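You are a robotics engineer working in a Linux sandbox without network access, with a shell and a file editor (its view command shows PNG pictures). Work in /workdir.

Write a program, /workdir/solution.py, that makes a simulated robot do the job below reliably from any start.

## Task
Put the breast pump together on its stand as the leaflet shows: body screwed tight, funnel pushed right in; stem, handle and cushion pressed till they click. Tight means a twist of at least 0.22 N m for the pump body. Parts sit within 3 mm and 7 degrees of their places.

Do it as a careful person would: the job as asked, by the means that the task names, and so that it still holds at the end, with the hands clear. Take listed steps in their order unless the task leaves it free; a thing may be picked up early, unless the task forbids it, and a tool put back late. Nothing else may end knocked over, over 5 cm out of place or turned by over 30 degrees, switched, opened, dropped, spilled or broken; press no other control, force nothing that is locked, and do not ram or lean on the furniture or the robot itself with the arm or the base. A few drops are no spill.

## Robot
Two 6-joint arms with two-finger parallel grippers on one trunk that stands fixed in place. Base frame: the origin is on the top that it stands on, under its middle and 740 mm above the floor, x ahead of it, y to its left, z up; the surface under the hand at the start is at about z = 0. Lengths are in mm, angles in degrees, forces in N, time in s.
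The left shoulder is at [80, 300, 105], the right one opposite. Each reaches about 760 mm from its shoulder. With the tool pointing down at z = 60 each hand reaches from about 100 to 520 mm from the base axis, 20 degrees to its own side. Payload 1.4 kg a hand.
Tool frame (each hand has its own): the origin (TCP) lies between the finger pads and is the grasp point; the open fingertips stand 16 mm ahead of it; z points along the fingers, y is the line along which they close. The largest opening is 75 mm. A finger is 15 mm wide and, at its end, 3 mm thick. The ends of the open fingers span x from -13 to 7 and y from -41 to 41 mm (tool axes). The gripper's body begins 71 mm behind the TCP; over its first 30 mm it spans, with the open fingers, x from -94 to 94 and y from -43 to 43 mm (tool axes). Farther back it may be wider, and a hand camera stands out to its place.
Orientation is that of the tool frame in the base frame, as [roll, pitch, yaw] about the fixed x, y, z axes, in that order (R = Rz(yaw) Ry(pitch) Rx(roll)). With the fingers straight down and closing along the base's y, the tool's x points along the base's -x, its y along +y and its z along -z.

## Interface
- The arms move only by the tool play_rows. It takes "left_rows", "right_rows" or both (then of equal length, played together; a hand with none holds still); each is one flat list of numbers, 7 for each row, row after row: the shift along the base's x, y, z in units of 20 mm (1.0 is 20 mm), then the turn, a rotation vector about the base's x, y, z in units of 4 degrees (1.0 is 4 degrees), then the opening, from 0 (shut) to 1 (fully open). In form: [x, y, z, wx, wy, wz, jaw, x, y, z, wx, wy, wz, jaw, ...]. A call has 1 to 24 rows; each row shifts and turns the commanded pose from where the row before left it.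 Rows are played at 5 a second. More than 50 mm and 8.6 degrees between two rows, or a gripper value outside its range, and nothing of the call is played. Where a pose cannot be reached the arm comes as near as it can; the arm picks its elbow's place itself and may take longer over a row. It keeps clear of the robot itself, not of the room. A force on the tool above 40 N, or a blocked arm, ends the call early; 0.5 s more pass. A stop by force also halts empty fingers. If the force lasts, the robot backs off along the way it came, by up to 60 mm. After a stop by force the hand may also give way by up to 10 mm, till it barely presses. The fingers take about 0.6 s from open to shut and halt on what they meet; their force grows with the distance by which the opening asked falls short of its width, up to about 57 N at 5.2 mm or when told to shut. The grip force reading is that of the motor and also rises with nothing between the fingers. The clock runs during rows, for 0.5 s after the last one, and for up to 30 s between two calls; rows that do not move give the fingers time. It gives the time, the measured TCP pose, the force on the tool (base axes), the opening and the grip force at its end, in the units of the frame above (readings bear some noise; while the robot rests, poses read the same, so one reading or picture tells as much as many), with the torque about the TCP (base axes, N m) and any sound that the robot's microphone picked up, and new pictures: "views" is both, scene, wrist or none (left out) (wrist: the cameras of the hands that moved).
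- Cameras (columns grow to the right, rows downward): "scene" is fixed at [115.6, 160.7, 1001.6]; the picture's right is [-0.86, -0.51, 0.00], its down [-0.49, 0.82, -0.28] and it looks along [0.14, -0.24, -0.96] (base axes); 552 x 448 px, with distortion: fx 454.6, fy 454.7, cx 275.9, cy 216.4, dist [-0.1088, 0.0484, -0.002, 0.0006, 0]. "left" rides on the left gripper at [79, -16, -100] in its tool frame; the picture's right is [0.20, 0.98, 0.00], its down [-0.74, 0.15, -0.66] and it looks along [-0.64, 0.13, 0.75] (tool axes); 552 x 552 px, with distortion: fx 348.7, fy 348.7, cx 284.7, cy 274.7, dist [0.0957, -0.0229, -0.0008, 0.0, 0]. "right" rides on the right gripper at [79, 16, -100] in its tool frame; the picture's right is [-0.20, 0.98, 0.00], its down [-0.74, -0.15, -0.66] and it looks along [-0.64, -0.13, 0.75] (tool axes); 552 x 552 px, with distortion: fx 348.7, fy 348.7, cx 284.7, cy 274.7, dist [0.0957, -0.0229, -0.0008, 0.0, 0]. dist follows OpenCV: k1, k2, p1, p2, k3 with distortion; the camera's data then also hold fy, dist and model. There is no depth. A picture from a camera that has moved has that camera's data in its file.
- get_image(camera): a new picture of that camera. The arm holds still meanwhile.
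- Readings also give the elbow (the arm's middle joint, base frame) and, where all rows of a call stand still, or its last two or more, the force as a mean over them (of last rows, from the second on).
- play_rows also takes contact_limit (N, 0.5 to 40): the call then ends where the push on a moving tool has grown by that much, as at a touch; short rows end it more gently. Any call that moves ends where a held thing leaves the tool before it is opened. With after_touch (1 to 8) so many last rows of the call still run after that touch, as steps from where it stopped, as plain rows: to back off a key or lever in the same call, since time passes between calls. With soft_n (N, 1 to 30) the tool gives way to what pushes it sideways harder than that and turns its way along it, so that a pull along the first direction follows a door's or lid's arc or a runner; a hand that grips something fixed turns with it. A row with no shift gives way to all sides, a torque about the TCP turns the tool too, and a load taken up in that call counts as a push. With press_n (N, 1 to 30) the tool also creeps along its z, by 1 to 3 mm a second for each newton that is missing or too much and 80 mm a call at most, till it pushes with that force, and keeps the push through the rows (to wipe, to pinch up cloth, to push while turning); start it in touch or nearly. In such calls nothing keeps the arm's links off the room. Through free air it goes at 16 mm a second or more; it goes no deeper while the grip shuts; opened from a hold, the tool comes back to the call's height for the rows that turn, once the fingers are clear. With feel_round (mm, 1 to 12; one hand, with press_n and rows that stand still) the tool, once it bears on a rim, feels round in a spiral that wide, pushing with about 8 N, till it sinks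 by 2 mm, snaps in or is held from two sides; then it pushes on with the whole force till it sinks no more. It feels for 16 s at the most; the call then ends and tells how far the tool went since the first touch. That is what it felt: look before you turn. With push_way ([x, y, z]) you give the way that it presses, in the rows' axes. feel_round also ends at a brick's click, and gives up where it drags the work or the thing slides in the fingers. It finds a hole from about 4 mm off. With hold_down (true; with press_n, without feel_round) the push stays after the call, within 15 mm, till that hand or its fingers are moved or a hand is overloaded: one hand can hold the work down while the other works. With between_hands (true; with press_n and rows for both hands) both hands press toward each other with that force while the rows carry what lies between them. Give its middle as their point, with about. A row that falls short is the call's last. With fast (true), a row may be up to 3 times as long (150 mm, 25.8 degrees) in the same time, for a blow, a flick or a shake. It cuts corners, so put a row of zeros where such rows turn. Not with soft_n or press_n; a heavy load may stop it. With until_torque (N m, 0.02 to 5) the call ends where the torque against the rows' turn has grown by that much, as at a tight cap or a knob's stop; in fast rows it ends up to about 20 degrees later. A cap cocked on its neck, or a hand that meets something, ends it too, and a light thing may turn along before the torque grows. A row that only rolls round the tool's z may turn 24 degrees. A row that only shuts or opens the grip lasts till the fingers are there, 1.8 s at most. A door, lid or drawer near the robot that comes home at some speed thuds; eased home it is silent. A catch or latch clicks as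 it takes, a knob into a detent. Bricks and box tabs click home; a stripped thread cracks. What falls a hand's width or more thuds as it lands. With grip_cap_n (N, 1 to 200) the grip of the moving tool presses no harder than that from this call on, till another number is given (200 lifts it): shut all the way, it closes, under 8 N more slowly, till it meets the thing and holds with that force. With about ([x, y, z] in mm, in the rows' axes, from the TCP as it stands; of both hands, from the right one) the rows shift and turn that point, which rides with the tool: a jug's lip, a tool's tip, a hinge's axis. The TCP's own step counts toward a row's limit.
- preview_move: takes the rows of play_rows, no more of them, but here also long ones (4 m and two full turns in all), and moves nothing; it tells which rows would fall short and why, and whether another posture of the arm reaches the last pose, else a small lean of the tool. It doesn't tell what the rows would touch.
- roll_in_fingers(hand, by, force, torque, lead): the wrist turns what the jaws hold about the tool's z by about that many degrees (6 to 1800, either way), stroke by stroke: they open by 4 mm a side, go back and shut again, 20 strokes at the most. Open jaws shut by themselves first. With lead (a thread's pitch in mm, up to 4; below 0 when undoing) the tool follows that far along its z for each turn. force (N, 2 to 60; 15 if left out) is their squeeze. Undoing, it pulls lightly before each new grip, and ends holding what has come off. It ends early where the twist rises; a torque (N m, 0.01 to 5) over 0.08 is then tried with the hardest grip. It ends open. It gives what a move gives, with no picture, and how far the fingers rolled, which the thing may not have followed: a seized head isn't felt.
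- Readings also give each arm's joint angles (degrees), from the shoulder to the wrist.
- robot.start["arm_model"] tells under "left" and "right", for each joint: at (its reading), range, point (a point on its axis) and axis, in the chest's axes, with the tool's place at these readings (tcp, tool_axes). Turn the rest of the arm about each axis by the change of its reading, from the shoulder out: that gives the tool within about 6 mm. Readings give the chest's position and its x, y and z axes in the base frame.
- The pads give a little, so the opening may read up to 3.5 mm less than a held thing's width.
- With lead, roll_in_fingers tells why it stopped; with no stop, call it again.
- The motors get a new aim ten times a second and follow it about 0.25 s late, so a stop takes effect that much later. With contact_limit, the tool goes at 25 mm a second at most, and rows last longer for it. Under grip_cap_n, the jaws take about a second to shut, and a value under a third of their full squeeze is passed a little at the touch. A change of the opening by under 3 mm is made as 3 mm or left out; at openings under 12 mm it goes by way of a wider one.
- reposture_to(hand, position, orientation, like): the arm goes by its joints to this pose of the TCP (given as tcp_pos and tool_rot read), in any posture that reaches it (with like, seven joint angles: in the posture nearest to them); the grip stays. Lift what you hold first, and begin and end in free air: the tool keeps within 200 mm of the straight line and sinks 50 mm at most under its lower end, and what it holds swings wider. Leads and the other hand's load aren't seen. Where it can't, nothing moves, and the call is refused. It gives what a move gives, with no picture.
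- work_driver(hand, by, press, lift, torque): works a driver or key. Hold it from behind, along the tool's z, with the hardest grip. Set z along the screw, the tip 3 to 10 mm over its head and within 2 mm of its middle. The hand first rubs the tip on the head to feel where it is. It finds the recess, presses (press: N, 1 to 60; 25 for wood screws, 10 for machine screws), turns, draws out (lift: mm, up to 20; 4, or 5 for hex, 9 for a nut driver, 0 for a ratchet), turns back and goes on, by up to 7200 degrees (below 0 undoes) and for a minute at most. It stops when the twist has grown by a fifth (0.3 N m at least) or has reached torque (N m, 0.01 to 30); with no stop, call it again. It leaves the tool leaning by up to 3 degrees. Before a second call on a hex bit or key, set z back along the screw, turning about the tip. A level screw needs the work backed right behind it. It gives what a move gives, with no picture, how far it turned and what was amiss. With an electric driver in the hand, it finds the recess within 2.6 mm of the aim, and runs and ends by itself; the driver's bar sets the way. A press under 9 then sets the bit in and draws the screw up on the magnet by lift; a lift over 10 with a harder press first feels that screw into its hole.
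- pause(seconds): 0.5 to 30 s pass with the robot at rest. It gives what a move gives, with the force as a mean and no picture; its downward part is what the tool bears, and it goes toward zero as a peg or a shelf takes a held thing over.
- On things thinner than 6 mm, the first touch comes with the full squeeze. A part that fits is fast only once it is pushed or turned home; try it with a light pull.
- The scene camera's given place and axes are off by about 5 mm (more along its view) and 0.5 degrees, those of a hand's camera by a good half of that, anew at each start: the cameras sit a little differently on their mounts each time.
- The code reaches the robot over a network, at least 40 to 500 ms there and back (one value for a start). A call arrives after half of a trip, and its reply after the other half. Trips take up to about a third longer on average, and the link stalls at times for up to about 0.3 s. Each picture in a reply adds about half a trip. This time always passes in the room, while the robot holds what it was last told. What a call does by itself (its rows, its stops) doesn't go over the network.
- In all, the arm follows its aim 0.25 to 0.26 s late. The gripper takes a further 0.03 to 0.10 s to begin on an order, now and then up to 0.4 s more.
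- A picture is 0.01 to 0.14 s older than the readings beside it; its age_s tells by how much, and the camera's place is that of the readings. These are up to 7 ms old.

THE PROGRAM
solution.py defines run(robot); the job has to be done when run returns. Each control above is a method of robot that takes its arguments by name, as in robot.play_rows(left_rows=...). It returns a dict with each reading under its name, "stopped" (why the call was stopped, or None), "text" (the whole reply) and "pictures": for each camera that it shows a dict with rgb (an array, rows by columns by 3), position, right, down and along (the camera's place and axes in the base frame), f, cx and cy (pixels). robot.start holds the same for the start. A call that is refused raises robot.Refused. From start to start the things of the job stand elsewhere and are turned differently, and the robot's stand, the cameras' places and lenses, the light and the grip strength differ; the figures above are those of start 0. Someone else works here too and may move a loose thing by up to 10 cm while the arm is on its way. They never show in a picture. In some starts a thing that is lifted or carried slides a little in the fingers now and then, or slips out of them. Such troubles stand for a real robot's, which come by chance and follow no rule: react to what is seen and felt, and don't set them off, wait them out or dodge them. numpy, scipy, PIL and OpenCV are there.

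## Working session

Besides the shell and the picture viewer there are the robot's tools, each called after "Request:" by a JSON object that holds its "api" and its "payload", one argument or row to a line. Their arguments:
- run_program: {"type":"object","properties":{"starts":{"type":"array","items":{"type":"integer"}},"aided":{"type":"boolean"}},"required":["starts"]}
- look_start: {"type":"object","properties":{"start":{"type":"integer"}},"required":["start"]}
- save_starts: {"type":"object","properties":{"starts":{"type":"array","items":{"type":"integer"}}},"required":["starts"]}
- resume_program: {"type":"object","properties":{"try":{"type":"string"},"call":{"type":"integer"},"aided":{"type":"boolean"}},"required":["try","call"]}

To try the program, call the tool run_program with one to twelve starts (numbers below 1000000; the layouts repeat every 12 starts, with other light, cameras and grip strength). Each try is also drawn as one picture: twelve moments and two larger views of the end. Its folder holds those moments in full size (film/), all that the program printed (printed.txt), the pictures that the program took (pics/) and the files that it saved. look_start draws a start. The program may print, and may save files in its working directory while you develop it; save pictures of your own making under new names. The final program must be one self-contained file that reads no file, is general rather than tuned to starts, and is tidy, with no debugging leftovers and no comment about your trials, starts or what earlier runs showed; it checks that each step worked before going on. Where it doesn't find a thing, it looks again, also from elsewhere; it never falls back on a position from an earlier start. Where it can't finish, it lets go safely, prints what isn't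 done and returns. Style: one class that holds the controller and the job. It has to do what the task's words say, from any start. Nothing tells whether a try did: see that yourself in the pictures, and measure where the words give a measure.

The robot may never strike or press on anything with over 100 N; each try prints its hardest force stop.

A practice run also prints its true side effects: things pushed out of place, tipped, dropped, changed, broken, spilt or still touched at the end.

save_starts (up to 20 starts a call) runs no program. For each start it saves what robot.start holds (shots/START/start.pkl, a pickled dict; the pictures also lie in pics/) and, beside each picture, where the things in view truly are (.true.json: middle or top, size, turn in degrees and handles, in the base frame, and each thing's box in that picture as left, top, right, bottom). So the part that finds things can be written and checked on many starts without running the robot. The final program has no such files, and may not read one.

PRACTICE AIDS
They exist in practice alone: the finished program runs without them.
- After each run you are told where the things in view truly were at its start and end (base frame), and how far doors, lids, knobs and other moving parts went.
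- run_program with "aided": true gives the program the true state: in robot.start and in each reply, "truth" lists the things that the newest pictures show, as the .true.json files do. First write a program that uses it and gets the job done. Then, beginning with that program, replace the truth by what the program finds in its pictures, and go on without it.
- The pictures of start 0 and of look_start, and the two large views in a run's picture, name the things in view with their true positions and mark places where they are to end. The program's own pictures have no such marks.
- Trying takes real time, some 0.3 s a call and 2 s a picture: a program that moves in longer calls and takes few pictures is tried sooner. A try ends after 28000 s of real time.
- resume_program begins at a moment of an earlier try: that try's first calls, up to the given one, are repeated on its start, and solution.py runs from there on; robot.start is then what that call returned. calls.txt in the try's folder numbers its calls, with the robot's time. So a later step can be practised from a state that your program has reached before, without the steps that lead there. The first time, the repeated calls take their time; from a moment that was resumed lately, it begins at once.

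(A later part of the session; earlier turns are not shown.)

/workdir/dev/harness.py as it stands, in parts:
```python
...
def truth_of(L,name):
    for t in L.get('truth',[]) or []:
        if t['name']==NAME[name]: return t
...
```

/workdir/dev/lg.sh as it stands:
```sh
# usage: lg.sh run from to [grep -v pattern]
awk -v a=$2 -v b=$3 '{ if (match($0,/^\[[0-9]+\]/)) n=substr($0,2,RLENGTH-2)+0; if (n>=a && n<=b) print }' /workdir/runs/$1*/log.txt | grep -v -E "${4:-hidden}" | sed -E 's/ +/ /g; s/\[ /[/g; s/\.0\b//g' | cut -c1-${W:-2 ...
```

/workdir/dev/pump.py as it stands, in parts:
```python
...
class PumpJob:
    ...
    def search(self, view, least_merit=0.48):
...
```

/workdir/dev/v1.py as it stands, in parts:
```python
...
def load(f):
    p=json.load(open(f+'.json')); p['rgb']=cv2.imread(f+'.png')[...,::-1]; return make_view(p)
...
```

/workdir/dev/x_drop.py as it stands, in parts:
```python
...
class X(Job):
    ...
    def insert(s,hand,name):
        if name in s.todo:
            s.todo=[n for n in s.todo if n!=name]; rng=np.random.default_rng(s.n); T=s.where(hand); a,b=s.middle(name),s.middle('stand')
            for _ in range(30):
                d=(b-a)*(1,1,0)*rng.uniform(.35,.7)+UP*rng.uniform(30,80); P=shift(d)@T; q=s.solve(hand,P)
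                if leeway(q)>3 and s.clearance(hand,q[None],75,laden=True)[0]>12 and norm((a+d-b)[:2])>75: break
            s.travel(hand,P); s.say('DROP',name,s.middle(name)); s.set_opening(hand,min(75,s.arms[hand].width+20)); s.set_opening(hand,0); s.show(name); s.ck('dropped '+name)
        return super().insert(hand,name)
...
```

```bash
cd /workdir && cat dev/harness.py dev/rel.py dev/x_drop.py dev/full.py; cat dev/sum.sh
```

```text
import sys, pickle, time, os, traceback
sys.path.insert(0,'/workdir/dev')
import pump
from pump import *
np.set_printoptions(precision=1,suppress=True,linewidth=200)
NAME={'stand':'pump stand','bottle':'milk collecting bottle','body':'pump body','valve':'duckbill valve','diaphragm':'pump diaphragm','stem':'pull stem','funnel':'pump funnel','cushion':'funnel cushion','handle':'pump handle','grey tray':'grey drying tray','blue tray':'blue drying tray','leaflet':'breast pump leaflet'}
MID={'stand':(0,0,12),'bottle':(0,0,48),'body':(-10.8,0,47),'valve':(0,0,18.5),'diaphragm':(0,0,15),'stem':(0,0,16.5),'funnel':(0,0,35),'cushion':(0,0,14.5),'handle':(22.5,0,-30),'grey tray':(0,0,15.5),'blue tray':(0,0,53),'leaflet':(0,0,132.5)}
def truth_of(L,name):
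    for t in L.get('truth',[]) or []:
        if t['name']==NAME[name]: return t
def truepose(t,name):
    c=np.array(t['centre'],float); c[2]=t['foot_top_z'][0]+t['size'][2]/2
    return shift(c)@rz(t['yaw'])@shift(-np.array(MID[name]))
def draw(view,items,size=300,pad=15):
    ls=[outline(view,s,C,cv,step=1.5) for s,C,cv in items]
    px=np.concatenate([l.pixels for l in ls])
    if not len(px): return np.zeros((50,50,3),np.uint8)
    lo=np.maximum(px.min(0)-pad,0).astype(int); hi=(px.max(0)+pad).astype(int)
    crop=view.rgb[lo[1]:hi[1],lo[0]:hi[0]]; z=size/max(crop.shape[:2])
    im=cv2.resize(crop,None,fx=z,fy=z,interpolation=cv2.INTER_CUBIC)
    for j,l in enumerate(ls):
        for p in ((l.pixels-lo+.5)*z-.5).round().astype(int):
            if 0<=p[1]<im.shape[0] and 0<=p[0]<im.shape[1]: im[p[1],p[0]]=[(255,0,0),(0,0,255),(0,200,0)][j%3]
    return np.ascontiguousarray(im[::-1,::-1]) if view.rgb.shape[0]==552 else im
def tile(ims,path,width=1500):
    rows=[[]]; w=0
    for im in ims:
        if w+im.shape[1]>width and rows[-1]: rows.append([]); w=0
        rows[-1].append(im); w+=im.shape[1]
    W=max(sum(i.shape[1] for i in r) for r in rows); out=np.zeros((sum(max(i.shape[0] for i in r) for r in rows),W,3),np.uint8); y=0
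    for r in rows:
        x=0
        for i in r: out[y:y+i.shape[0],x:x+i.shape[1]]=i; x+=i.shape[1]
        y+=max(i.shape[0] for i in r)
    cv2.imwrite(path,out[...,::-1])
_mv=pump.make_view
def make_view(p):
    v=_mv(p); v.rgb=np.asarray(p['rgb']); return v
pump.make_view=make_view
class Dev(PumpJob):
    verbose=False
    def __init__(s,robot,ck=None):
        s.n=0; s.last=robot.start; s.out=open('log.txt','w',buffering=1); s.calls=[('start',{},s.strip(robot.start))]; s.truth={}
        s.note(robot.start); os.makedirs('fits',exist_ok=True)
        if ck: s.__dict__.update(pickle.load(open(ck,'rb'))); s.robot=robot
        else: super().__init__(robot)
    def strip(s,L): return {k:({c:{a:b for a,b in p.items() if a!='rgb'} for c,p in v.items()} if k=='pictures' else v) for k,v in L.items()}
    def note(s,L):
        for n in NAME:
            t=truth_of(L,n)
            if t: s.truth[n]=t
    def say(s,*a): print(f'[{s.n}]',*a,file=s.out)
    def ck(s,tag=''):
        pickle.dump({k:v for k,v in s.__dict__.items() if k not in('robot','out','last','calls')},open(f'ck{s.n}.pkl','wb')); s.say('CHECKPOINT',tag,'cpu',round(time.process_time()))
    def dump(s): pickle.dump(s.calls,open('calls.pkl','wb'))
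    def call(s,control,**a):
        s.n+=1; L=s.last=super().call(control,**a); s.calls.append((control,a,s.strip(L))); s.note(L)
        extra=[l for l in L['text'].split('\n') if l.strip() and not l.startswith(('time','left_','right_','chest','left joints','right joints','stops so far'))] if control!='get_image' else []
        if extra or L['stopped']: s.say('  !',control,L['stopped'],extra)
        return L
    def tr(s,name):
        t=truth_of(s.last,name)
        if not t: return ''
        T=s.where(name); return f"true {t['centre']} z{t['foot_top_z']} t{t['tilt']} y{t['yaw']:.0f} err {apply(T,MID[name])-t['centre']} t{angle_between(T[:3,2],UP):.1f} y{heading(T[:3,0]):.0f}"
    def brief(s,name):
        t=truth_of(s.last,name)
        return f"e{apply(s.where(name),MID[name])-t['centre']} t{t['tilt']}" if t else ''
    def fit(s,view,name,*a,**k):
        C=s.relative(name,view.camera)[0]; f=super().fit(view,name,*a,**k)
        if f is None: s.say('   ',view.camera[:5],name,'hidden'); return f
        m=SKINS[name].mean(0); d0,d1=norm(apply(C,m)),norm(apply(f.pose,m))
        s.say('   ',view.camera[:5],name,f'q{f.quality:.2f} s{f.shown:.2f} sur{f.surprise:.0f}',to_vector(inv(C)@f.pose),f'd{d0:.0f} r{d1-d0:.1f}',s.brief(name))
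        im=draw(view,[(s.shape(name),f.pose,s.cover(view,name))]); cv2.putText(im,f'{s.n} {name[:5]} {f.quality:.2f}',(2,12),0,.45,(255,255,0)); cv2.imwrite(f'fits/{s.n:03d}_{name.replace(" ","")}.png',im[...,::-1])
        return f
    def take_in(s,view,name,fit):
        super().take_in(view,name,fit); t=s.tr(name)
        if t and s.verbose: s.say('        ',t)
    def seed(s):
        for n,t in s.truth.items():
            loose=(.15,.15,5 if n in('body','handle','grey tray','blue tray','leaflet') else .5,4,4,.5)
            s.put(n,None,truepose(t,n),scatter(loose))
# rel.py RUN : readings round the cushion's release
import pickle,numpy as np,sys,glob,re
sys.path.insert(0,'/workdir/dev')
from harness import *
for run in sys.argv[1:]:
  run=glob.glob(f'/workdir/runs/{run}*')[0]; C=pickle.load(open(run+'/calls.pkl','rb')); log=open(run+'/log.txt').read()
  n0=int(re.search(r'\[(\d+)\] in cushion',log)[1]); h=re.findall(r'GRASP cushion (\w+)',log)[0]; off=int(re.search(r'\[(\d+)\]',log)[1]); off=off-1 if off>5 else 0
  print(run,h); P0=None
  for n in range(n0-2,n0+16):
    c,a,L=C[n-off]
    if c!='get_image':
        T=np.eye(4); T[:3,:3]=Rotation.from_euler('xyz',L[h+'_tool_rot'],degrees=True).as_matrix(); T[:3,3]=L[h+'_tcp_pos']; P0=T if P0 is None else P0; W=inv(P0)
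    tr=[(k,apply(W,np.array(t['centre'],float)).round(),t['tilt']) for k in('cushion','funnel') for t in [truth_of(L,k)] if t]
    print(n,c[:4],*([(W@T)[:3,3],W[:3,:3]@L[h+'_ft_force'],L[h+'_finger_gap'],L[h+'_finger_force']] if c!='get_image' else []),*[f'{k[0]}{p} t{t}' for k,p,t in tr],L.get('heard',''))
from job import *
STANDS=np.array([(407,-47),(341,-38),(357,-36),(223,-57),(298,152),(390,-48),(307,202),(265,183),(305,-36),(313,-48),(397,180),(415,212)])
class X(Job):
    todo=()
    def insert(s,hand,name):
        if name in s.todo:
            s.todo=[n for n in s.todo if n!=name]; rng=np.random.default_rng(s.n); T=s.where(hand); a,b=s.middle(name),s.middle('stand')
            for _ in range(30):
                d=(b-a)*(1,1,0)*rng.uniform(.35,.7)+UP*rng.uniform(30,80); P=shift(d)@T; q=s.solve(hand,P)
                if leeway(q)>3 and s.clearance(hand,q[None],75,laden=True)[0]>12 and norm((a+d-b)[:2])>75: break
            s.travel(hand,P); s.say('DROP',name,s.middle(name)); s.set_opening(hand,min(75,s.arms[hand].width+20)); s.set_opening(hand,0); s.show(name); s.ck('dropped '+name)
        return super().insert(hand,name)
    def lay_over(s,name):
        s.say('LAY',name,s.tr(name)); h=super().lay_over(name); s.show(name); return h
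def start(robot,plan):
    k=norm(STANDS-truth_of(robot.start,'stand')['centre'][:2],axis=1).argmin(); X.todo=plan[k]; go(robot,cls=X)
import sys; sys.path.insert(0,'/workdir/dev')
from job import *
def run(robot): go(robot)
# sum.sh RUN: short account of each try of a batch
for d in /workdir/runs/$1_*; do echo "== $(basename $d) $(grep CHECKPOINT $d/log.txt | tail -1)"; grep -E "TROUBLE|Traceback|Error|  ! " $d/log.txt | grep -v "heard: snap" | sed -E "s/\('([a-z_]+)', [0-9]+\)/\1/g" | cut -c1-${W:-170}; grep -B1 -E "heard: snap" $d/log.txt | grep -v -E "snap|^--" | awk '{printf "%s ", $2}'; grep -o "twist.*" $d/log.txt | tr '\n' ' '; echo; done
```

```bash
cd /workdir && python3 - <<'E'
import pickle,numpy as np
C=pickle.load(open('runs/066_start13/calls.pkl','rb'))
for n in range(488,503):
    c,a,L=C[n]
    if c=='get_image': print(n,c,a); continue
    r=np.array(a.get('right_rows',a.get('left_rows'))).reshape(-1,7)
    print(n,{k:v for k,v in a.items() if 'rows' not in k},len(r),r[:,:3].sum(0).round(2),r[-1,6].round(2),L['time'],L['right_finger_gap'],L['right_finger_force'],L['right_ft_force'],L['stopped'],L.get('heard'))
print(C[497][2]['text'])
E
cat > dev/opens.py <<'E'
# opens.py: all calls where an opening was asked that was not reached
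import pickle,numpy as np,glob,sys
tot=0
for run in sorted(glob.glob('/workdir/runs/0[56]*/calls.pkl')):
    try: C=pickle.load(open(run,'rb'))
    except Exception: continue
    cap={'left':200,'right':200}; prev=C[0][2]
    for n,(c,a,L) in enumerate(C):
        if c!='play_rows': continue
        for h in cap:
            if h+'_rows' in a:
                if 'grip_cap_n' in a: cap[h]=a['grip_cap_n']
                r=np.array(a[h+'_rows']).reshape(-1,7); want=r[-1,6]*75
                if h+'_finger_gap' in prev and want>prev[h+'_finger_gap']+5:
                    tot+=1
                    if L[h+'_finger_gap']<want-3: print(run.split('/')[-2],n,h,'cap',cap[h],'from',prev[h+'_finger_gap'],'want',round(want),'got',L[h+'_finger_gap'],'F',L[h+'_finger_force'],len(r),L['stopped'])
        prev=L
print(tot)
E
python3 dev/opens.py | tail -30
```

```text
488 get_image {'camera': 'right'}
489 get_image {'camera': 'left'}
490 {} 5 [ 0.11  0.24 -0.21] 0.0 800.2 41.2 7.3 [1.3, -1.2, 2.2] None None
491 {} 2 [ 0.05  0.03 -0.1 ] 0.0 801.2 41.2 6.8 [-3.8, -2.5, 1.8] None None
492 {} 2 [-0.06 -0.06 -0.09] 0.0 802.3 41.2 7.4 [-3.0, -2.2, 3.3] None None
493 {} 2 [-0.07 -0.06 -0.09] 0.0 803.4 41.2 7.2 [-0.1, -0.9, 6.1] None None
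494 {} 2 [-0.06 -0.04 -0.07] 0.0 804.5 41.2 7.7 [0.7, -1.2, 5.6] None None
495 {} 2 [ 0.04 -0.01 -0.01] 0.0 805.5 41.2 7.1 [-3.7, -2.4, 3.7] None None
496 {} 2 [-0.02 -0.02 -0.04] 0.0 806.6 41.2 7.0 [-1.0, -1.4, 6.9] None None
497 {} 4 [0. 0. 0.] 1.0 812.9 48.6 0.1 [-0.9, -0.8, 4.9] None None
498 {} 5 [-0.72 -0.96  0.86] 1.0 814.6 48.6 0.0 [-1.7, 1.1, -3.6] None None
499 {} 20 [-1.38 18.57 -0.91] 1.0 819.4 48.6 0.0 [0.2, 1.1, -2.6] None None
500 {'grip_cap_n': 200} 4 [0. 0. 0.] 0.44 821.4 34.6 14.5 [0.5, 0.1, -0.6] None None
501 {} 5 [0.53 0.47 0.  ] 0.44 823.1 34.6 14.2 [1.1, 1.4, 0.8] None None
502 get_image {'camera': 'right'}
time: 812.9
left_tcp_pos: [255.1, -29.2, 248.5]
left_tool_rot: [-177.6, 51.3, 122.1]
left_ft_force: [-0.1, 1.0, 1.5]
left_mean force: [-0.05, 0.51, 0.0]
left_wrist_torque: [0.04, 0.03, -0.04]
left_finger_gap: 74.6
left_finger_force: 0.0
left_joint angles: [58.4, -8.9, 0.0, 97.2, 40.3, 88.0, 0.3]
left_elbow: [49.2, 318.0, 366.1]
right_tcp_pos: [289.9, -109.0, 183.0]
right_tool_rot: [155.6, 50.0, -156.3]
right_ft_force: [-0.9, -0.8, 4.9]
right_mean force: [-0.98, -0.99, 5.28]
right_wrist_torque: [0.1, 0.02, 0.0]
right_finger_gap: 48.6
right_finger_force: 0.1
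right_joint angles: [27.6, -29.1, 0.0, 127.1, 31.0, 68.5, 2.6]
right_elbow: [-35.9, -350.1, 335.9]
right joints allow a turn about the tool's z of: [120.0, -120.0]
chest position: [-0.0, 0.1, 105.0]
chest axes: [[1.0, 0.0, 0.0], [0.0, 1.0, 0.0], [0.0, 0.0, 1.0]]
066_start13 497 right cap 9 from 41.2 want 75 got 48.6 F 0.1 4 None
066_start13 498 right cap 9 from 48.6 want 75 got 48.6 F 0.0 5 None
1145
```

```bash
cd /workdir && W=190 sh dev/lg.sh 066_start14 413 470 XXXX | head -90
```

```text
[413] TRUE funnel [384, -112, 20] t73 y-66 |
[413] CHECKPOINT dropped funnel cpu 93
[414] TROUBLE the funnel has got away [('mount', 1978), ('put_in', 1937), ('insert', 1651), ('check_held', 945), ('lose', 956)]
[416] scene stand q0.71 s0.68 sur0 [0.1 -0.1 0. -0.3 0.6 0.3] d1066 r-0.4 e[2.1 0.3 -0.4] t0
[416] scene grey tray q0.72 s0.97 sur0 [0.3 -0.2 -0.1 0.1 -0.1 0. ] d1095 r-0.1 e[-0.1 0.4 -0.4] t0
[416] scene blue tray q0.57 s1.00 sur3 [-0.3 0. 0.2 0. -0.3 -2. ] d1081 r1.7 e[-1.9 -0.2 -1. ] t0
[416] scene stand q0.71 s0.68 sur0 [0.1 -0.1 0. -0.3 0.6 0.3] d1066 r-0.4 e[2.1 0.3 -0.4] t0
[416] scene grey tray q0.72 s0.97 sur0 [0.3 -0.2 -0.1 0.1 -0.1 -0. ] d1095 r-0.1 e[-0.1 0.3 -0.4] t0
[416] scene blue tray q0.57 s1.00 sur3 [-0.3 0. 0.2 0. -0.3 -2. ] d1081 r1.7 e[-1.9 -0.2 -1. ] t0
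[416] find scene funnel 0.50/0.34
[416] FOUND funnel scene 0.50 [363.1 -134.6 10.3] true [384, -112, 20] z[-31, 71] t73 y-66 err [4.1 0.2 -0.8] t75.4 y40
[418] find right funnel 0.29/0.35
[418] right funnel q0.58 s1.00 sur16 [2.8 -1.8 2. -0.9 4. -5.4] d203 r-5.1 e[4.1 0.2 -0.8] t73
[418] LAY funnel true [384, -112, 20] z[-31, 71] t73 y-66 err [0.8 0.4 -1.4] t73.6 y44
[418] GRASP funnel right cost 5.1 lean 100 
[420] right funnel q0.60 s0.91 sur5 [0.3 -0.1 -0.5 -2.3 0.3 -2.3] d161 r-3.3 e[0.8 0.4 -1.4] t73
[423] right funnel q0.55 s0.82 sur2 [0.4 0.6 -1.6 -0.9 -0.1 -0.7] d145 r-0.7 e[0.1 -0.4 -0.9] t73
[425] gap 25.2
[427] right funnel q0.45 s0.72 sur1 [0.1 0.7 -0.2 -1.2 0.6 -0.7] d144 r-1 e[0.4 -0.4 -1. ] t74
[427] right funnel q0.45 s0.71 sur1 [-0.4 -1.6 -2. -0.8 0.5 0.8] d144 r-0.9 e[0.4 -0.4 -1. ] t74
[430] right funnel q0.45 s0.72 sur6 [0. -0.3 0.9 -0.9 0.4 1. ] d144 r-0.1 e[1.5 1.2 1. ] t74
[430] right funnel q0.45 s0.72 sur0 [-0. -0.1 0.9 -1.2 0.5 0.8] d144 r-0.3 e[1.5 1.2 1. ] t74
[435] TRUE funnel [212, -87, 20] t74 y18 |
[437] find right funnel 0.13/0.39
[437] right funnel q0.36 s1.00 sur21 [-4.5 0.1 0.3 2.5 3.7 -0.3] d201 r-2.6 e[5.7 10.3 2.1] t74
[437] right funnel q0.47 s1.00 sur2 [-6.7 0.5 0.9 2.1 3.9 -2.3] d201 r-3.1 e[5.7 10.3 2.1] t74
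[437] TROUBLE the funnel is not where it was [('mount', 1978), ('put_in', 1935), ('pick', 1539), ('examine', 1336), ('miss', 1378)]
[439] scene stand q0.71 s0.67 sur0 [0.1 -0.1 -0. -0.2 0.1 0.2] d1065 r-0.3 e[1.7 0.7 -0.3] t0
[439] scene grey tray q0.72 s0.97 sur0 [0.2 -0.2 -0.1 0.1 -0.1 0. ] d1095 r-0.1 e[-0.3 0.3 -0.4] t0
[439] scene blue tray q0.58 s0.98 sur3 [-0.2 0.1 0.2 0.1 -0.2 -1.9] d1081 r1.7 e[-2.7 0. -1. ] t0
[439] scene stand q0.71 s0.67 sur0 [0.1 -0.1 -0. -0.2 0.1 0.2] d1065 r-0.3 e[1.7 0.7 -0.3] t0
[439] scene grey tray q0.72 s0.97 sur0 [0.2 -0.2 -0.1 0.1 -0.1 0. ] d1095 r-0.1 e[-0.2 0.3 -0.4] t0
[439] scene blue tray q0.58 s0.98 sur3 [-0.2 0.1 0.2 0.1 -0.2 -1.9] d1081 r1.7 e[-2.7 0. -1. ] t0
[439] find scene funnel 0.49/0.44
[441] right stand q0.64 s0.70 sur1 [0.2 -0.1 0. -0.7 -0.2 -0.5] d439 r-0.3 e[1.7 0.7 -0.3] t0
[441] right grey tray q0.56 s0.68 sur10 [-0.8 0.6 -0.7 -0.6 6. 1.5] d638 r1.9 e[-0.3 0.4 -0.5] t0
[441] right blue tray hidden
[441] find right funnel 0.54/0.36
[441] FOUND funnel right 0.54 [245.4 -98.9 11.2] true [212, -87, 20] z[-25, 64] t74 y18 err [2.2 0.4 1.2] t73.5 y160
[444] find left funnel 0.69/0.00
[444] FOUND funnel left 0.69 [245.8 -98.6 12. ] true [212, -87, 20] z[-25, 64] t74 y18 err [2.6 0.7 2.1] t73.3 y160
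[444] GRASP funnel left cost 5 lean 42 
[446] left funnel q0.64 s0.95 sur7 [-0.2 0.4 -0.1 -3. 1.2 0.2] d174 r-1.6 e[2.6 0.7 2.1] t74
[449] left funnel q0.66 s1.00 sur3 [-0.2 0.1 -0.4 -0.7 -1.1 -0.4] d148 r-0.8 e[2.5 0.2 2.5] t74
[451] gap 59.8
[453] left funnel q0.61 s0.98 sur2 [-0.5 0. -0.5 -0.7 -1.6 -0.4] d144 r-1.1 e[2.5 -0.3 3.2] t74
[455] left bottle hidden
[455] left body hidden
[455] left handle hidden
[455] left funnel q0.59 s0.98 sur1 [0.2 -0. -0. -0.6 -0.4 0.3] d144 r-0.9 e[4.3 2.5 0.6] t55
[459] left bottle hidden
[459] left body hidden
[459] left handle hidden
[459] left funnel q0.57 s0.98 sur0 [0.1 -0. 0.1 -0.4 -0.3 0.2] d144 r-0.6 e[3.8 2.5 1.5] t55
[459] TROUBLE the body is not where it was [('mount', 1978), ('put_in', 1937), ('insert', 1664), ('miss', 1378)]
[462] scene grey tray q0.55 s0.97 sur0 [0.1 -0.2 0. 0. -0.2 -0.2] d1095 r0.1 e[1.3 0.6 -0.9] t0
[462] scene blue tray q0.57 s0.97 sur2 [-0.3 0.2 0.1 0.1 0.1 -1.8] d1080 r1.7 e[-3.7 0.5 -1. ] t0
[462] scene grey tray q0.55 s0.97 sur0 [0.1 -0.2 0. 0. -0.2 -0.2] d1095 r0.1 e[1.3 0.6 -0.9] t0
[462] scene blue tray q0.57 s0.97 sur2 [-0.3 0.2 0.1 0.1 0.1 -1.8] d1080 r1.7 e[-3.7 0.6 -1. ] t0
[462] find scene stand 0.00/0.11
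[464] right grey tray q0.30 s0.52 sur2 [-0.3 -0.7 -0.2 -0. 0.1 -0.1] d537 r0.2 e[1.2 0.6 -0.9] t0
[464] right grey tray q0.32 s0.62 sur7 [-0.4 0.7 -4.7 7.1 28.4 0.6] d537 r-0.4 e[1.2 0.6 -0.9] t0
[464] right blue tray hidden
[464] find right stand 0.00/0.06
[465] scene grey tray q0.54 s0.97 sur0 [0.1 -0.2 -0. 0. -0.2 -0.1] d1095 r-0 e[1.2 0.6 -0.9] t0
[465] scene blue tray q0.58 s0.48 sur0 [0. 0. 0.2 -0.1 -0.2 0. ] d1080 r-0.1 e[-3.7 0.6 -1. ] t0
[465] find scene stand 0.00/0.11
[470] right grey tray q0.39 s0.96 sur4 [-0.2 0.8 -0.5 0.7 -0.5 -0.4] d342 r-0.5 e[1.2 0.7 -0.9] t0
[470] right grey tray q0.39 s0.96 sur0 [-0.2 0.8 -0.5 1. -0.6 -0.1] d342 r-0.9 e[1.2 0.7 -0.9] t0
[470] right blue tray hidden
[470] find right stand 0.00/0.10
```

```bash
cd /workdir && grep -n -E "CHECKPOINT|TROUBLE|DROP|heard|PLACE|TRUE|in cushion" runs/066_start22/log.txt | sed -E "s/\('([a-z_]+)', [0-9]+\)/\1/g; s/ +/ /g" | awk -F'[][]' '$2>480' | cut -d: -f2- | cut -c1-210 | head -70
```

```text
[508] PLACE funnel [True] [1.9 0.7 2.2] true [369.0, 138.0, 164.0] z[110.0, 219.0] t56 y-69 err [-1.2 1.8 0.1] t56.2 y-59
[509] TRUE stand [398.0, 181.0, 12.0] t0 y131 | bottle [397.0, 181.0, 53.0] t0 y151 | body [392.0, 173.0, 136.0] t0 y57 | stem [398.0, 182.0, 201.0] t0 y-74 | handle [410.0, 199.0, 145.0] t0 y55 | funnel [369.0
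[509] CHECKPOINT mount funnel cpu 75
[539] in cushion 6 [2.1 5.8 0.4] F [-2.6 -2.3 -1.5] gap 45.6
[582] PLACE cushion [True] [1.6 0.3 4. ] true [353.0, 114.0, 178.0] z[139.0, 218.0] t52 y-51 err [0.4 2.9 0.1] t52.9 y-61
[582] TROUBLE the cushion is not home [mount]
[588] PLACE cushion [None, True] [2.8 3. 5.3] true [353.0, 114.0, 178.0] z[139.0, 218.0] t52 y-51 err [-2. 3.3 1.3] t51.5 y-63
[625] PLACE cushion [True] [4.7 5.5 3.6] true [351.0, 110.0, 178.0] z[140.0, 216.0] t49 y-17 err [-0.1 2.4 1.1] t53.6 y-60
[625] TROUBLE the cushion is not home [mount]
[631] PLACE cushion [None, True] [6.6 6.6 7.8] true [351.0, 110.0, 178.0] z[140.0, 216.0] t49 y-17 err [-1.7 4.4 1.7] t48.9 y-62
[663] ! play_rows None ['heard: thud']
[663] TROUBLE the cushion has got away [mount, poke, lose]
[688] TRUE cushion [221.0, 245.0, 19.0] t47 y92 |
[692] TROUBLE the cushion is not where it was [mount, put_in, pick, examine, miss]
[730] in cushion 6 [1. 7.7 0.2] F [ 1.3 -2.8 1.5] gap 44.6
[749] TROUBLE the handle is not where it was [mount, poke, press_home, grasp, miss]
[757] TROUBLE the cushion has got away [mount, is_home, shows_in_place, lose]
```

```bash
cd /workdir && W=170 sh dev/lg.sh 066_start22 536 586 "hidden" | head -80; python3 dev/rel.py 066_start22 2>&1 | head -20
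```

```text
[538] right body q0.67 s0.43 sur2 [0.3 -0.1 0.4 1.9 -0.1 0. ] d224 r1.9 e[-1.7 0.7 -0.6] t0
[538] right funnel q0.63 s0.35 sur0 [0.3 0.1 0. 0.4 -0.2 0.7] d169 r-0.9 e[-0.6 1.8 0.1] t56
[538] right cushion q0.64 s0.93 sur1 [0.3 -0.4 -0.4 0.3 -0.2 0.4] d145 r-0.5 e[1. 2. -1.2] t55
[539] left body q0.66 s0.54 sur1 [-0.5 0. -0.2 0.3 -0.8 -0.3] d226 r0.5 e[-1.2 0.7 -0.6] t0
[539] left funnel q0.53 s0.74 sur1 [0.1 0.6 0.1 -0.5 -0.4 -0.1] d217 r-0.3 e[-0.7 1.6 -0. ] t56
[539] left cushion q0.56 s0.53 sur1 [0.1 -0.6 0. -0. -0.1 0.1] d217 r-0.3 e[1. 2. -1.2] t55
[539] in cushion 6 [2.1 5.8 0.4] F [-2.6 -2.3 -1.5] gap 45.6
[553] right funnel q0.49 s0.34 sur4 [0.9 -0.5 0. -0. -0.8 -0.2] d173 r-0.5 e[1.2 1.5 -0.1] t58
[553] right cushion q0.58 s0.93 sur9 [-1.9 -4.4 0.1 4.3 -5.2 4.1] d156 r-6.7 e[6. 7.3 2. ] t51
[555] GRASP handle left cost 2.6 lean 49 
[557] left handle q0.71 s0.59 sur7 [-0.5 0.5 -1.4 0. 0.9 0.1] d138 r-0.4 e[-1.2 1.9 -0.6] t0
[559] left handle q0.69 s0.76 sur6 [-0.3 0.5 -0.6 1.4 0.7 0.6] d130 r-1.4 e[-1.3 1.9 -0.7] t0
[561] gap 49
[563] F4 [-2.3 -2.4 -0.6] off [0.5 0.3 -0.9] gap 32.5 | H [-1.4 0.4 -0.1] [-0.9 -1.7 -0.1]
[564] F4 [-2.4 -2.4 1. ] off [1.2 1. -0.5] gap 32.5 | H [-2.2 1.2 0.4] [-0.9 -1.7 -0.1]
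[565] F4 [-1.4 -2. 1.9] off [1.5 1.2 -0.6] gap 32.5 | H [-0.9 0.8 0.1] [-0.9 -1.8 -0.1]
[566] F8 [-3.2 -5.3 1.3] off [1.9 2.2 -0.9] gap 32.5 | H [4.6 3.7 3.3] [-1.9 -1.8 -0.2]
[567] F12 [-4.1 -6. 7. ] off [1.7 3.8 -1.9] gap 32.2 | H [3.9 3.8 8. ] [-2.8 -2.5 -0.5]
[568] F16 [-8.1 -11.8 7.7] off [2.3 4.9 -2.8] gap 31.9 | H [6.5 6.1 7.9] [-3.4 -2.6 -0.4]
[569] F19 [-10.4 -14.4 10.8] off [3.2 5.6 -2.7] gap 31.6 | H [3. 8.6 6.1] [-3.1 -2.6 -0.7]
[570] F22 [-9.7 -15.1 12.8] off [3.6 5.6 -3.5] gap 31.6 | H [3.9 10.4 7. ] [-3.6 -3.1 -0.8]
[571] F24 [-12.2 -18.4 12.4] off [3.7 6.1 -5.5] gap 31.6 | H [8.6 12.4 12.3] [-3.7 -3.6 -1. ]
[572] F26 [-10.7 -17. 14.2] off [3.8 6.4 -8. ] gap 31.3 | H [4.5 11.2 11.4] [-3.4 -4. -1.3]
[573] F28 [-12. -20.5 14.3] off [4.2 6.5 -8.5] gap 31.3 | H [5.7 14.1 11.2] [-3.6 -4.3 -1.5]
[574] F30 [-15. -22.1 14.8] off [4.6 6.5 -9. ] gap 31.3 | H [7.3 14.4 15.1] [-3.6 -4.3 -1.8]
[575] F32 [-14.7 -23.5 18.2] off [4.7 7. -9.4] gap 31.3 | H [5.3 14.6 12.7] [-3.2 -4.3 -1.7]
[576] F34 [-17.6 -27.1 17.9] off [4.8 7.2 -9.9] gap 31 | H [8.2 17.4 16.6] [-3.8 -4.8 -2.1]
[582] right funnel q0.50 s0.45 sur2 [0.3 0.3 0.1 0.9 -1.3 2.3] d177 r-2.9 e[-0.2 1.8 -0.1] t58
[582] right cushion q0.64 s1.00 sur17 [-2.6 -4. -0.1 3.8 -3.6 2.6] d158 r-4.3 e[1. 4.6 1.5] t52
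[582] PLACE cushion [True] [1.6 0.3 4. ] true [353, 114, 178] z[139, 218] t52 y-51 err [0.4 2.9 0.1] t52.9 y-61
[582] TROUBLE the cushion is not home [('mount', 1985)]
[585] scene stand q0.69 s0.32 sur0 [-0. 0. 0. -0.1 0.5 0.1] d1095 r0.1 e[-2.7 2.3 -0.3] t0
[585] scene grey tray q0.69 s0.84 sur1 [0.2 -0.1 -0.3 0.6 -0.1 0.8] d1189 r-1 e[-2.3 2.6 -0.6] t0
[585] scene blue tray q0.61 s1.00 sur1 [-0.2 0.2 0. 0.5 0.4 -0.9] d1034 r0.9 e[-3.5 3.2 0.8] t0
/workdir/runs/066_start22 right
537 play [0. 0. 0.] [ 2.9  1.  -2.3] 45.6 5.2 c[ 1.  2. 24.] t55 f[ 3. -0. 61.] t56 
538 get_ c[ 1.  2. 24.] t55 f[ 3. -0. 61.] t56 
539 get_ c[ 1.  2. 24.] t55 f[ 3. -0. 61.] t56 
540 play [-0.6 -0.5  6.1] [ 2.4  0.7 -3. ] 45.6 6.1 c[ 0.  2. 29.] t56 f[ 2.  0. 61.] t55 
541 play [-2.5 -0.8  8.3] [-1.8  0.5 -1.6] 45.6 5.3 c[-2.  2. 32.] t56 f[-0. -0. 63.] t56 
542 play [-3.2 -1.1  9. ] [ 1.2  0.4 -3.4] 45.6 5.4 c[-3.  2. 33.] t56 f[-2. -0. 64.] t56 
543 play [-2.9 -1.2  8.9] [-0.4  0.2 -2.6] 45.6 4.8 c[-3.  1. 33.] t56 f[-2. -0. 64.] t56 
544 play [-2.4 -1.9  8.9] [-0.5  1.3 -4. ] 45.6 4.9 c[-3.  1. 33.] t56 f[-1.  0. 64.] t56 
545 play [-2.3 -1.3  8.5] [-1.1  0.1 -0.8] 45.6 4.6 c[-3.  1. 33.] t56 f[-0. -0. 63.] t56 
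546 play [-2.3 -0.6  8.7] [-3.  -0.7 -0.4] 45.6 5.9 c[-3.  1. 33.] t56 f[-1.  0. 64.] t56 
547 play [-1.6 -0.3  9. ] [-1.9 -0.5 -1.8] 45.6 5.2 c[-1.  1. 32.] t56 f[-0. -1. 63.] t56 
548 play [-2.9 -0.1  9.1] [ 2.6  0.7 -1.7] 74.4 0.1 c[ 6.  3. 25.] t51 f[ 4.  2. 60.] t58 
549 play [  2.2  -0.7 -19.3] [-1.9 -0.4  2.1] 74.4 0.0 c[ 6.  3. 25.] t51 f[ 4.  2. 60.] t58 
550 play [  2.4  -0.7 -19.3] [-2.3  0.8  1.4] 74.4 0.0 c[ 6.  3. 25.] t51 f[ 4.  2. 60.] t58 
551 play [  2.8  -0.7 -19.8] [ 1.   1.  -0.2] 32.5 0.0 c[ 6.  3. 25.] t51 f[ 4.  2. 60.] t58 
552 play [ -2.9  -1.2 -11.8] [-1.6  0.3  0.8] 32.5 0.1 c[ 6.  3. 25.] t51 f[ 4.  2. 60.] t58 
553 get_ c[ 6.  3. 25.] t51 f[ 4.  2. 60.] t58 
554 play [-2.2  0.5 -5. ] [ 2.2 -0.4 -2.3] 32.5 0.0 c[ 6.  3. 25.] t51 f[ 4.  2. 60.] t58 
```

```bash
cd /workdir && ls -d runs/06[1-4]*102*; for r in 061_start102 062_start102 063_start102 064_start102; do echo == $r; [ -f runs/$r/log.txt ] && grep -E "CHECKPOINT|TROUBLE|DROP|heard|PLACE cush|in cushion" runs/$r/log.txt | sed -E "s/\('([a-z_]+)', [0-9]+\)/\1/g; s/ +/ /g" | awk '/in cushion/{f=1} f' | cut -c1-190 | head -14; done
```

```text
runs/061_start102
runs/062_start102
runs/063_start102
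runs/064_start102
== 061_start102
[616] in cushion 6 [0.9 6.2 0.1] F [-0.4 0.9 0.7] gap 43.6
[667] PLACE cushion [True] [1.8 1.8 2.6] true [276.0, 285.0, 178.0] z[140.0, 217.0] t51 y13 err [ 0. -2.9 0.7] t54.0 y14
[667] TROUBLE the cushion is not home [mount]
[672] PLACE cushion [True] [2.9 2.6 4.7] true [276.0, 285.0, 178.0] z[140.0, 217.0] t51 y13 err [-0.8 -2.2 0.7] t51.7 y14
[712] PLACE cushion [False, True] [4.9 4. 4.4] true [275.0, 287.0, 178.0] z[138.0, 218.0] t51 y6 err [-0.8 -3.7 -0.4] t51.4 y13
[712] TROUBLE the cushion is not home [mount]
[717] PLACE cushion [True] [4.8 5.9 5.1] true [275.0, 287.0, 178.0] z[138.0, 218.0] t51 y6 err [-1.5 -2.3 0.6] t50.9 y13
[756] PLACE cushion [True] [1.5 0.7 1. ] true [278.0, 281.0, 180.0] z[137.0, 223.0] t58 y-8 err [ 0.5 -2.2 -0.6] t57.2 y13
[756] TROUBLE the cushion is not home [mount]
[761] PLACE cushion [True] [2.4 0.4 1.1] true [278.0, 281.0, 180.0] z[137.0, 223.0] t58 y-8 err [ 0.5 -2.6 -0.4] t57.1 y13
[793] ! play_rows None ['heard: snap']
[799] PLACE cushion [True] [0.7 0.2 1.2] true [277.0, 278.0, 180.0] z[137.0, 223.0] t58 y-5 err [-1.3 -2. -0.1] t56.9 y14
[800] CHECKPOINT mount cushion cpu 92
[806] CHECKPOINT straighten cpu 92
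== 062_start102
== 063_start102
== 064_start102
```

```bash
cd /workdir && cat > dev/rel2.py <<'E'
# rel2.py: the cushion relative to the funnel before and after its release, over all aided runs
import pickle,numpy as np,sys,glob,re
sys.path.insert(0,'/workdir/dev')
from harness import *
for run in sorted(glob.glob('/workdir/runs/0[56]*')):
  try:
    C=pickle.load(open(run+'/calls.pkl','rb')); log=open(run+'/log.txt').read()
    n0=int(re.search(r'\[(\d+)\] in cushion',log)[1]); h=re.findall(r'GRASP cushion (\w+) cost \S+ lean (\d+)',log)[0]; lean=h[1]; h=h[0]
    off=int(re.search(r'\[(\d+)\]',log)[1]); off=off-1 if off>5 else 0
    if not truth_of(C[n0-off][2],'cushion'): continue
  except Exception as e: continue
  k=next((n for n in range(n0-off,len(C)) if C[n][0]=='play_rows' and h+'_rows' in C[n][1] and C[n][1][h+'_rows'][-1]>0.5),None)
  if k is None: continue
  L=C[k-1][2]; R=Rotation.from_euler('xyz',L[h+'_tool_rot'],degrees=True).as_matrix()
  def rel(L):
    c,f=truth_of(L,'cushion'),truth_of(L,'funnel')
    return (R.T@(np.array(c['centre'],float)-f['centre'])).round(),c['tilt']-f['tilt']
  snaps=[n-k for n in range(k,len(C)) if 'snap' in str(C[n][2].get('heard',''))]
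  try: print(run[-12:],h[0],'lean',lean,'gap',L[h+'_finger_gap'],'tx up %.1f'%R[2,0],*rel(L),'->',*rel(C[k][2]),'dt %.1f'%(C[k][2]['time']-L['time']),snaps[:1])
  except Exception as e: pass
E
python3 dev/rel2.py
```

```text
/052_start69 r lean 0 gap 43.5 tx up -0.8 [  1.   0. -31.] 0 -> [  2.   0. -31.] 0 dt 2.1 [11]
/052_start70 r lean 7 gap 45.2 tx up -0.9 [ -3.  -2. -31.] 1 -> [ -2.  -1. -31.] 0 dt 1.6 [15]
/052_start71 r lean 0 gap 43.9 tx up -0.8 [ -0.   0. -31.] 0 -> [  1.  -0. -31.] 0 dt 1.7 [14]
/052_start72 r lean 0 gap 42.2 tx up -0.7 [ -0.  -0. -31.] 1 -> [  1.  -1. -31.] 0 dt 1.7 [15]
/052_start74 r lean 0 gap 42.5 tx up -0.8 [  0.   2. -30.] 0 -> [  2.  -0. -31.] 0 dt 1.6 [13]
/052_start75 r lean 0 gap 43.2 tx up -0.8 [ -0.   2. -31.] 1 -> [  2.   1. -31.] 0 dt 1.6 [14]
/052_start76 r lean 7 gap 44.5 tx up -0.9 [ -5.   4. -30.] 0 -> [154. 151.   9.] -11 dt 1.7 [70]
/052_start77 r lean 0 gap 45.4 tx up -0.7 [  2.   4. -31.] -1 -> [  3.  -3. -28.] 0 dt 1.8 []
/052_start78 l lean 14 gap 43.2 tx up -0.0 [ -8.   0. -29.] 0 -> [ -7.   2. -30.] 0 dt 1.8 [14]Traceback (most recent call last):
  File "/workdir/dev/rel2.py", line 14, in <module>
    L=C[k-1][2]; R=Rotation.from_euler('xyz',L[h+'_tool_rot'],degrees=True).as_matrix()
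                                             ~^^^^^^^^^^^^^^^
KeyError: 'right_tool_rot'
```

```bash
cd /workdir && sed -i "s/  L=C\[k-1\]\[2\]; R=/  L=next(C[j][2] for j in range(k-1,0,-1) if C[j][0]=='play_rows'); R=/" dev/rel2.py && python3 dev/rel2.py | tail -n +10 | cut -c2-; for r in 062 063 064; do grep -E "heard|TROUBLE|CHECKPOINT" runs/${r}_start102/log.txt | cut -c1-100; echo; done
```

```text
053_start77 r lean 0 gap 45.1 tx up -0.7 [  1.   3. -29.] 0 -> [  2.   2. -30.] -1 dt 2.6 []
057_start77 r lean 0 gap 45.1 tx up -0.7 [  2.  -1. -30.] 0 -> [  3.  -1. -31.] 0 dt 2.3 [23]
058_start80 r lean 0 gap 40.7 tx up -0.8 [  0.  -0. -31.] 0 -> [  0.  -0. -31.] 0 dt 1.8 [20]
058_start81 r lean 0 gap 42.5 tx up -0.7 [  3.  -1. -30.] 0 -> [  1.   1. -31.] 0 dt 1.8 [21]
058_start82 r lean 7 gap 42.3 tx up -0.9 [ -4.   0. -30.] 0 -> [ -4.  -0. -31.] 0 dt 2.4 [22]
058_start83 r lean 0 gap 41.8 tx up -0.8 [  1.   1. -30.] 0 -> [  1.   1. -31.] 0 dt 2.0 [25]
058_start84 r lean 0 gap 45.8 tx up -0.8 [  1.  -1. -30.] 0 -> [  0.  -0. -31.] 0 dt 2.1 [26]
058_start85 r lean 0 gap 42.0 tx up -0.8 [  2.  -1. -30.] 0 -> [  2.  -1. -31.] 0 dt 1.6 [24]
058_start86 r lean 0 gap 42.2 tx up -0.8 [  0.   0. -31.] 0 -> [  1.  -0. -31.] 0 dt 1.7 [23]
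058_start87 r lean 0 gap 44.9 tx up -0.6 [  2.  -2. -31.] 0 -> [  1.  -1. -31.] 0 dt 1.8 [22]
058_start88 r lean 7 gap 44.5 tx up -0.9 [ -5.  -0. -30.] 0 -> [ -6.  -0. -30.] 0 dt 2.1 [22]
058_start89 r lean 0 gap 41.9 tx up -0.8 [  1.  -2. -31.] 0 -> [  0.  -1. -30.] 0 dt 1.7 [25]
058_start90 l lean 14 gap 41.8 tx up -0.2 [ 18.  -1. -24.] 0 -> [ 20.   1. -25.] -1 dt 2.0 [25]
058_start91 r lean 7 gap 42.2 tx up -0.9 [ -2.   0. -31.] 0 -> [ -1.   0. -31.] 0 dt 1.6 [22]
61_start100 r lean 7 gap 42.9 tx up -0.9 [ -5.   1. -30.] 0 -> [ -5.   1. -30.] -1 dt 1.9 [24]
61_start101 r lean 0 gap 41.0 tx up -0.8 [  2.  -1. -30.] 0 -> [  1.  -2. -30.] 0 dt 1.6 [23]
61_start102 l lean 21 gap 43.6 tx up -0.2 [-11.   2. -29.] 0 -> [-12.   6. -30.] -7 dt 1.6 [168]
61_start103 r lean 7 gap 42.0 tx up -0.9 [ -2.   0. -30.] 0 -> [ -3.   1. -31.] 0 dt 1.6 [22]
61_start105 r lean 0 gap 45.1 tx up -0.8 [  2.   0. -31.] 0 -> [  2.  -0. -31.] 0 dt 1.7 [52]
061_start92 r lean 0 gap 42.7 tx up -0.8 [  1.   1. -30.] 0 -> [  1.  -2. -31.] -1 dt 1.6 [39]
061_start94 r lean 7 gap 43.1 tx up -0.9 [ -4.   0. -31.] 0 -> [ -3.   0. -31.] 0 dt 2.0 [25]
061_start95 r lean 0 gap 41.8 tx up -0.8 [ -0.   1. -31.] 0 -> [  1.   1. -30.] 0 dt 2.4 [23]
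061_start96 r lean 0 gap 44.8 tx up -0.8 [ -1.  -1. -30.] 0 -> [ -1.   0. -31.] 0 dt 2.2 [24]
061_start97 r lean 0 gap 40.5 tx up -0.8 [  1.   0. -32.] 0 -> [  1.   0. -30.] 0 dt 1.9 [24]
061_start98 r lean 0 gap 41.1 tx up -0.8 [  2.  -0. -31.] 0 -> [  1.   1. -32.] 0 dt 1.7 [23]
061_start99 r lean 0 gap 45.0 tx up -0.6 [  3.  -1. -30.] 0 -> [  2.  -2. -31.] 0 dt 1.8 [24]
066_start13 r lean 0 gap 41.2 tx up -0.8 [  2.   0. -31.] 0 -> [  3.  -1. -31.] 0 dt 6.3 []
066_start16 r lean 7 gap 41.2 tx up -0.8 [  0.  -0. -31.] 0 -> [ -0.   2. -31.] -1 dt 1.8 [62]
066_start22 r lean 7 gap 45.6 tx up -0.9 [ -1.   2. -31.] 0 -> [  2.   1. -35.] -7 dt 2.3 []

[627]   ! play_rows None ['heard: snap']
```

```bash
cd /workdir && for r in 062 063 064; do echo == $r; ls runs/${r}_start102 | tr '\n' ' '; grep -v hidden runs/${r}_start102/log.txt | cut -c1-150 | tail -n 12; cat runs/${r}_start102/printed.txt | head; done; ls -t dev/*.py | head -12
```

```text
== 062
calls.pkl calls.txt film film.png fits log.txt pics printed.txt solution.py [619] F8 [-0.6 -0.5 -1.7] off [-1.9  1.   1.9] gap 32.8 | H [ 1.  -0.6  4.3] [-2.7  3.6 -0.1]
[620] F12 [0.2 1.2 1.2] off [-2.5  0.   1.7] gap 32.8 | H [ 0.4 -1.7  4. ] [-4.   5.3 -0.2]
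[621] F16 [0.  5.3 3.7] off [-2.8 -1.   1.5] gap 32.8 | H [ 1.8 -3.3  5.6] [-4.5  5.6 -0.5]
[622] F19 [-2.2  8.5  6.7] off [-2.4 -2.2  1.8] gap 32.8 | H [ -0.2 -10.6   3.7] [-4.5  5.6 -0.6]
[623] F22 [-3.9 11.   7.8] off [-2.1 -2.9  1.6] gap 32.8 | H [  1.8 -12.7   6.8] [-4.8  5.9 -0.9]
[624] F24 [-5.7 11.9  9.2] off [-0.8 -3.7  1.7] gap 32.8 | H [  3.5 -12.6   8.3] [-4.4  5.4 -1.5]
[625] F26 [-5.7 15.2  9.6] off [-1.  -4.7  1.6] gap 32.8 | H [  4.5 -16.1   9.6] [-5.1  5.2 -1.8]
[626] F28 [-5.3 14.6 11.7] off [-1.2 -5.1  1.6] gap 32.8 | H [  2.  -18.3   9.8] [-5.3  5.  -2.3]
[627] F30 [-6.3 15.5 10.6] off [-0.9 -5.2  1.7] gap 32.8 | H [  5.7 -17.3  13.8] [-5.5  5.3 -2.5]
[628] F32 [-6.7 15.4 11. ] off [-0.7 -6.   1.9] gap 32.8 | H [  8.  -17.5  15.2] [-6.   5.  -2.7]
[629] F34 [-7.  20.1 14.4] off [ 0.3 -6.9  1.9] gap 32.8 | H [  6.2 -20.7  15.5] [-5.9  4.6 -2.9]
[635]    TRUE cushion [274.0, 285.0, 179.0] t53 y12 | funnel [287.0, 259.0, 164.0] t58 y10 |
== 063
calls.pkl calls.txt film film.png fits log.txt pics printed.txt solution.py [618] F4 [-0.6 -1.7 -0.7] off [-2.9  4.6  3.4] gap 32.8 | H [-2.4 -4.1  0.1] [-0.7  2.4  0.3]
[619] F8 [0.9 1.5 0.6] off [-3.4  3.6  3.7] gap 32.8 | H [3.9 1.  4.4] [-2.   4.   0.3]
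[620] F12 [0.4 2.1 0.3] off [-4.6  2.3  3.3] gap 32.8 | H [-0.1 -2.4  3.6] [-3.6  5.8  0.1]
[621] F16 [-0.6  3.8  3. ] off [-5.5  0.   2.8] gap 32.8 | H [-1.8 -4.9  2.2] [-4.6  7.2 -0.3]
[622] F19 [-3.4  7.7  4.3] off [-4.  -1.5  3.2] gap 32.8 | H [ 4.1 -4.3  7.7] [-5.1  7.4 -0.5]
[623] F22 [-3.1  8.7  8.4] off [-3.5 -3.1  3.4] gap 32.8 | H [  0.7 -11.4   4.2] [-4.5  6.8 -0.7]
[624] F24 [-2.5  8.5  8.3] off [-2.5 -4.5  3.7] gap 32.8 | H [ 4.8 -9.9  9.2] [-4.7  6.2 -1.2]
[625] F26 [-2.7 11.3  8.1] off [-1.4 -4.6  2.7] gap 32.8 | H [  2.8 -14.4   6.9] [-4.3  6.1 -1.5]
[626] F28 [-3.2  8.6  4.6] off [-2.3 -4.3 -1.1] gap 32.0 | H [  0.1 -16.1   7.4] [-5.3  7.3 -1.8]
[627]   ! play_rows None ['heard: snap']
[627] F30 [-2.9 11.2  7.8] off [-2.3 -4.  -2.9] gap 31.7 | H [  6.4 -11.7  12.5] [-6.2  8.2 -1.7]
[633]    TRUE cushion [277.0, 281.0, 180.0] t57 y17 | funnel [287.0, 258.0, 164.0] t57 y12 |
== 064
calls.pkl calls.txt film film.png fits log.txt pics printed.txt solution.py [628]    TRUE cushion [276.0, 284.0, 181.0] t48 y12 | funnel [287.0, 258.0, 165.0] t54 y9 |
[629] F 20 0 -6 off [ 6.9  4.4 -0.4] F [-17.8   1.6   3.1] H [-1.8 -3.   2. ]
[630]    TRUE cushion [281.0, 283.0, 181.0] t48 y11 | funnel [290.0, 257.0, 165.0] t54 y8 |
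[631] F 24 0 0 off [7.2 4.8 2. ] F [-17.4   2.7   0.1] H [-2.1 -3.9  2.7]
[632]    TRUE cushion [279.0, 283.0, 182.0] t48 y12 | funnel [289.0, 257.0, 165.0] t54 y9 |
[633] F 28 0 0 off [7.4 5.1 3. ] F [-22.3   1.9  -1.1] H [-2.3 -4.6  3.2]
[634]    TRUE cushion [278.0, 283.0, 182.0] t48 y12 | funnel [288.0, 257.0, 165.0] t54 y9 |
[635] F 30 0 0 off [7.3 5.1 3.3] F [-20.7   1.6  -1.4] H [-2.7 -5.2  3.7]
[636]    TRUE cushion [278.0, 283.0, 182.0] t48 y12 | funnel [288.0, 257.0, 165.0] t54 y9 |
[637] F 32 0 0 off [7.7 5.5 3.1] F [-26.1   0.7   1.7] H [-3.1 -5.6  3.8]
[638]    TRUE cushion [278.0, 283.0, 182.0] t48 y12 | funnel [288.0, 257.0, 165.0] t53 y9 |
[644]    TRUE cushion [277.0, 280.0, 180.0] t58 y13 | funnel [288.0, 256.0, 164.0] t58 y10 |
dev/rel2.py
dev/opens.py
dev/rel.py
dev/x_drop.py
dev/pump.py
dev/fallen2.py
dev/fallen.py
dev/job.py
dev/pump_061.py
dev/rests.py
dev/x_wedge.py
dev/cw.py
```

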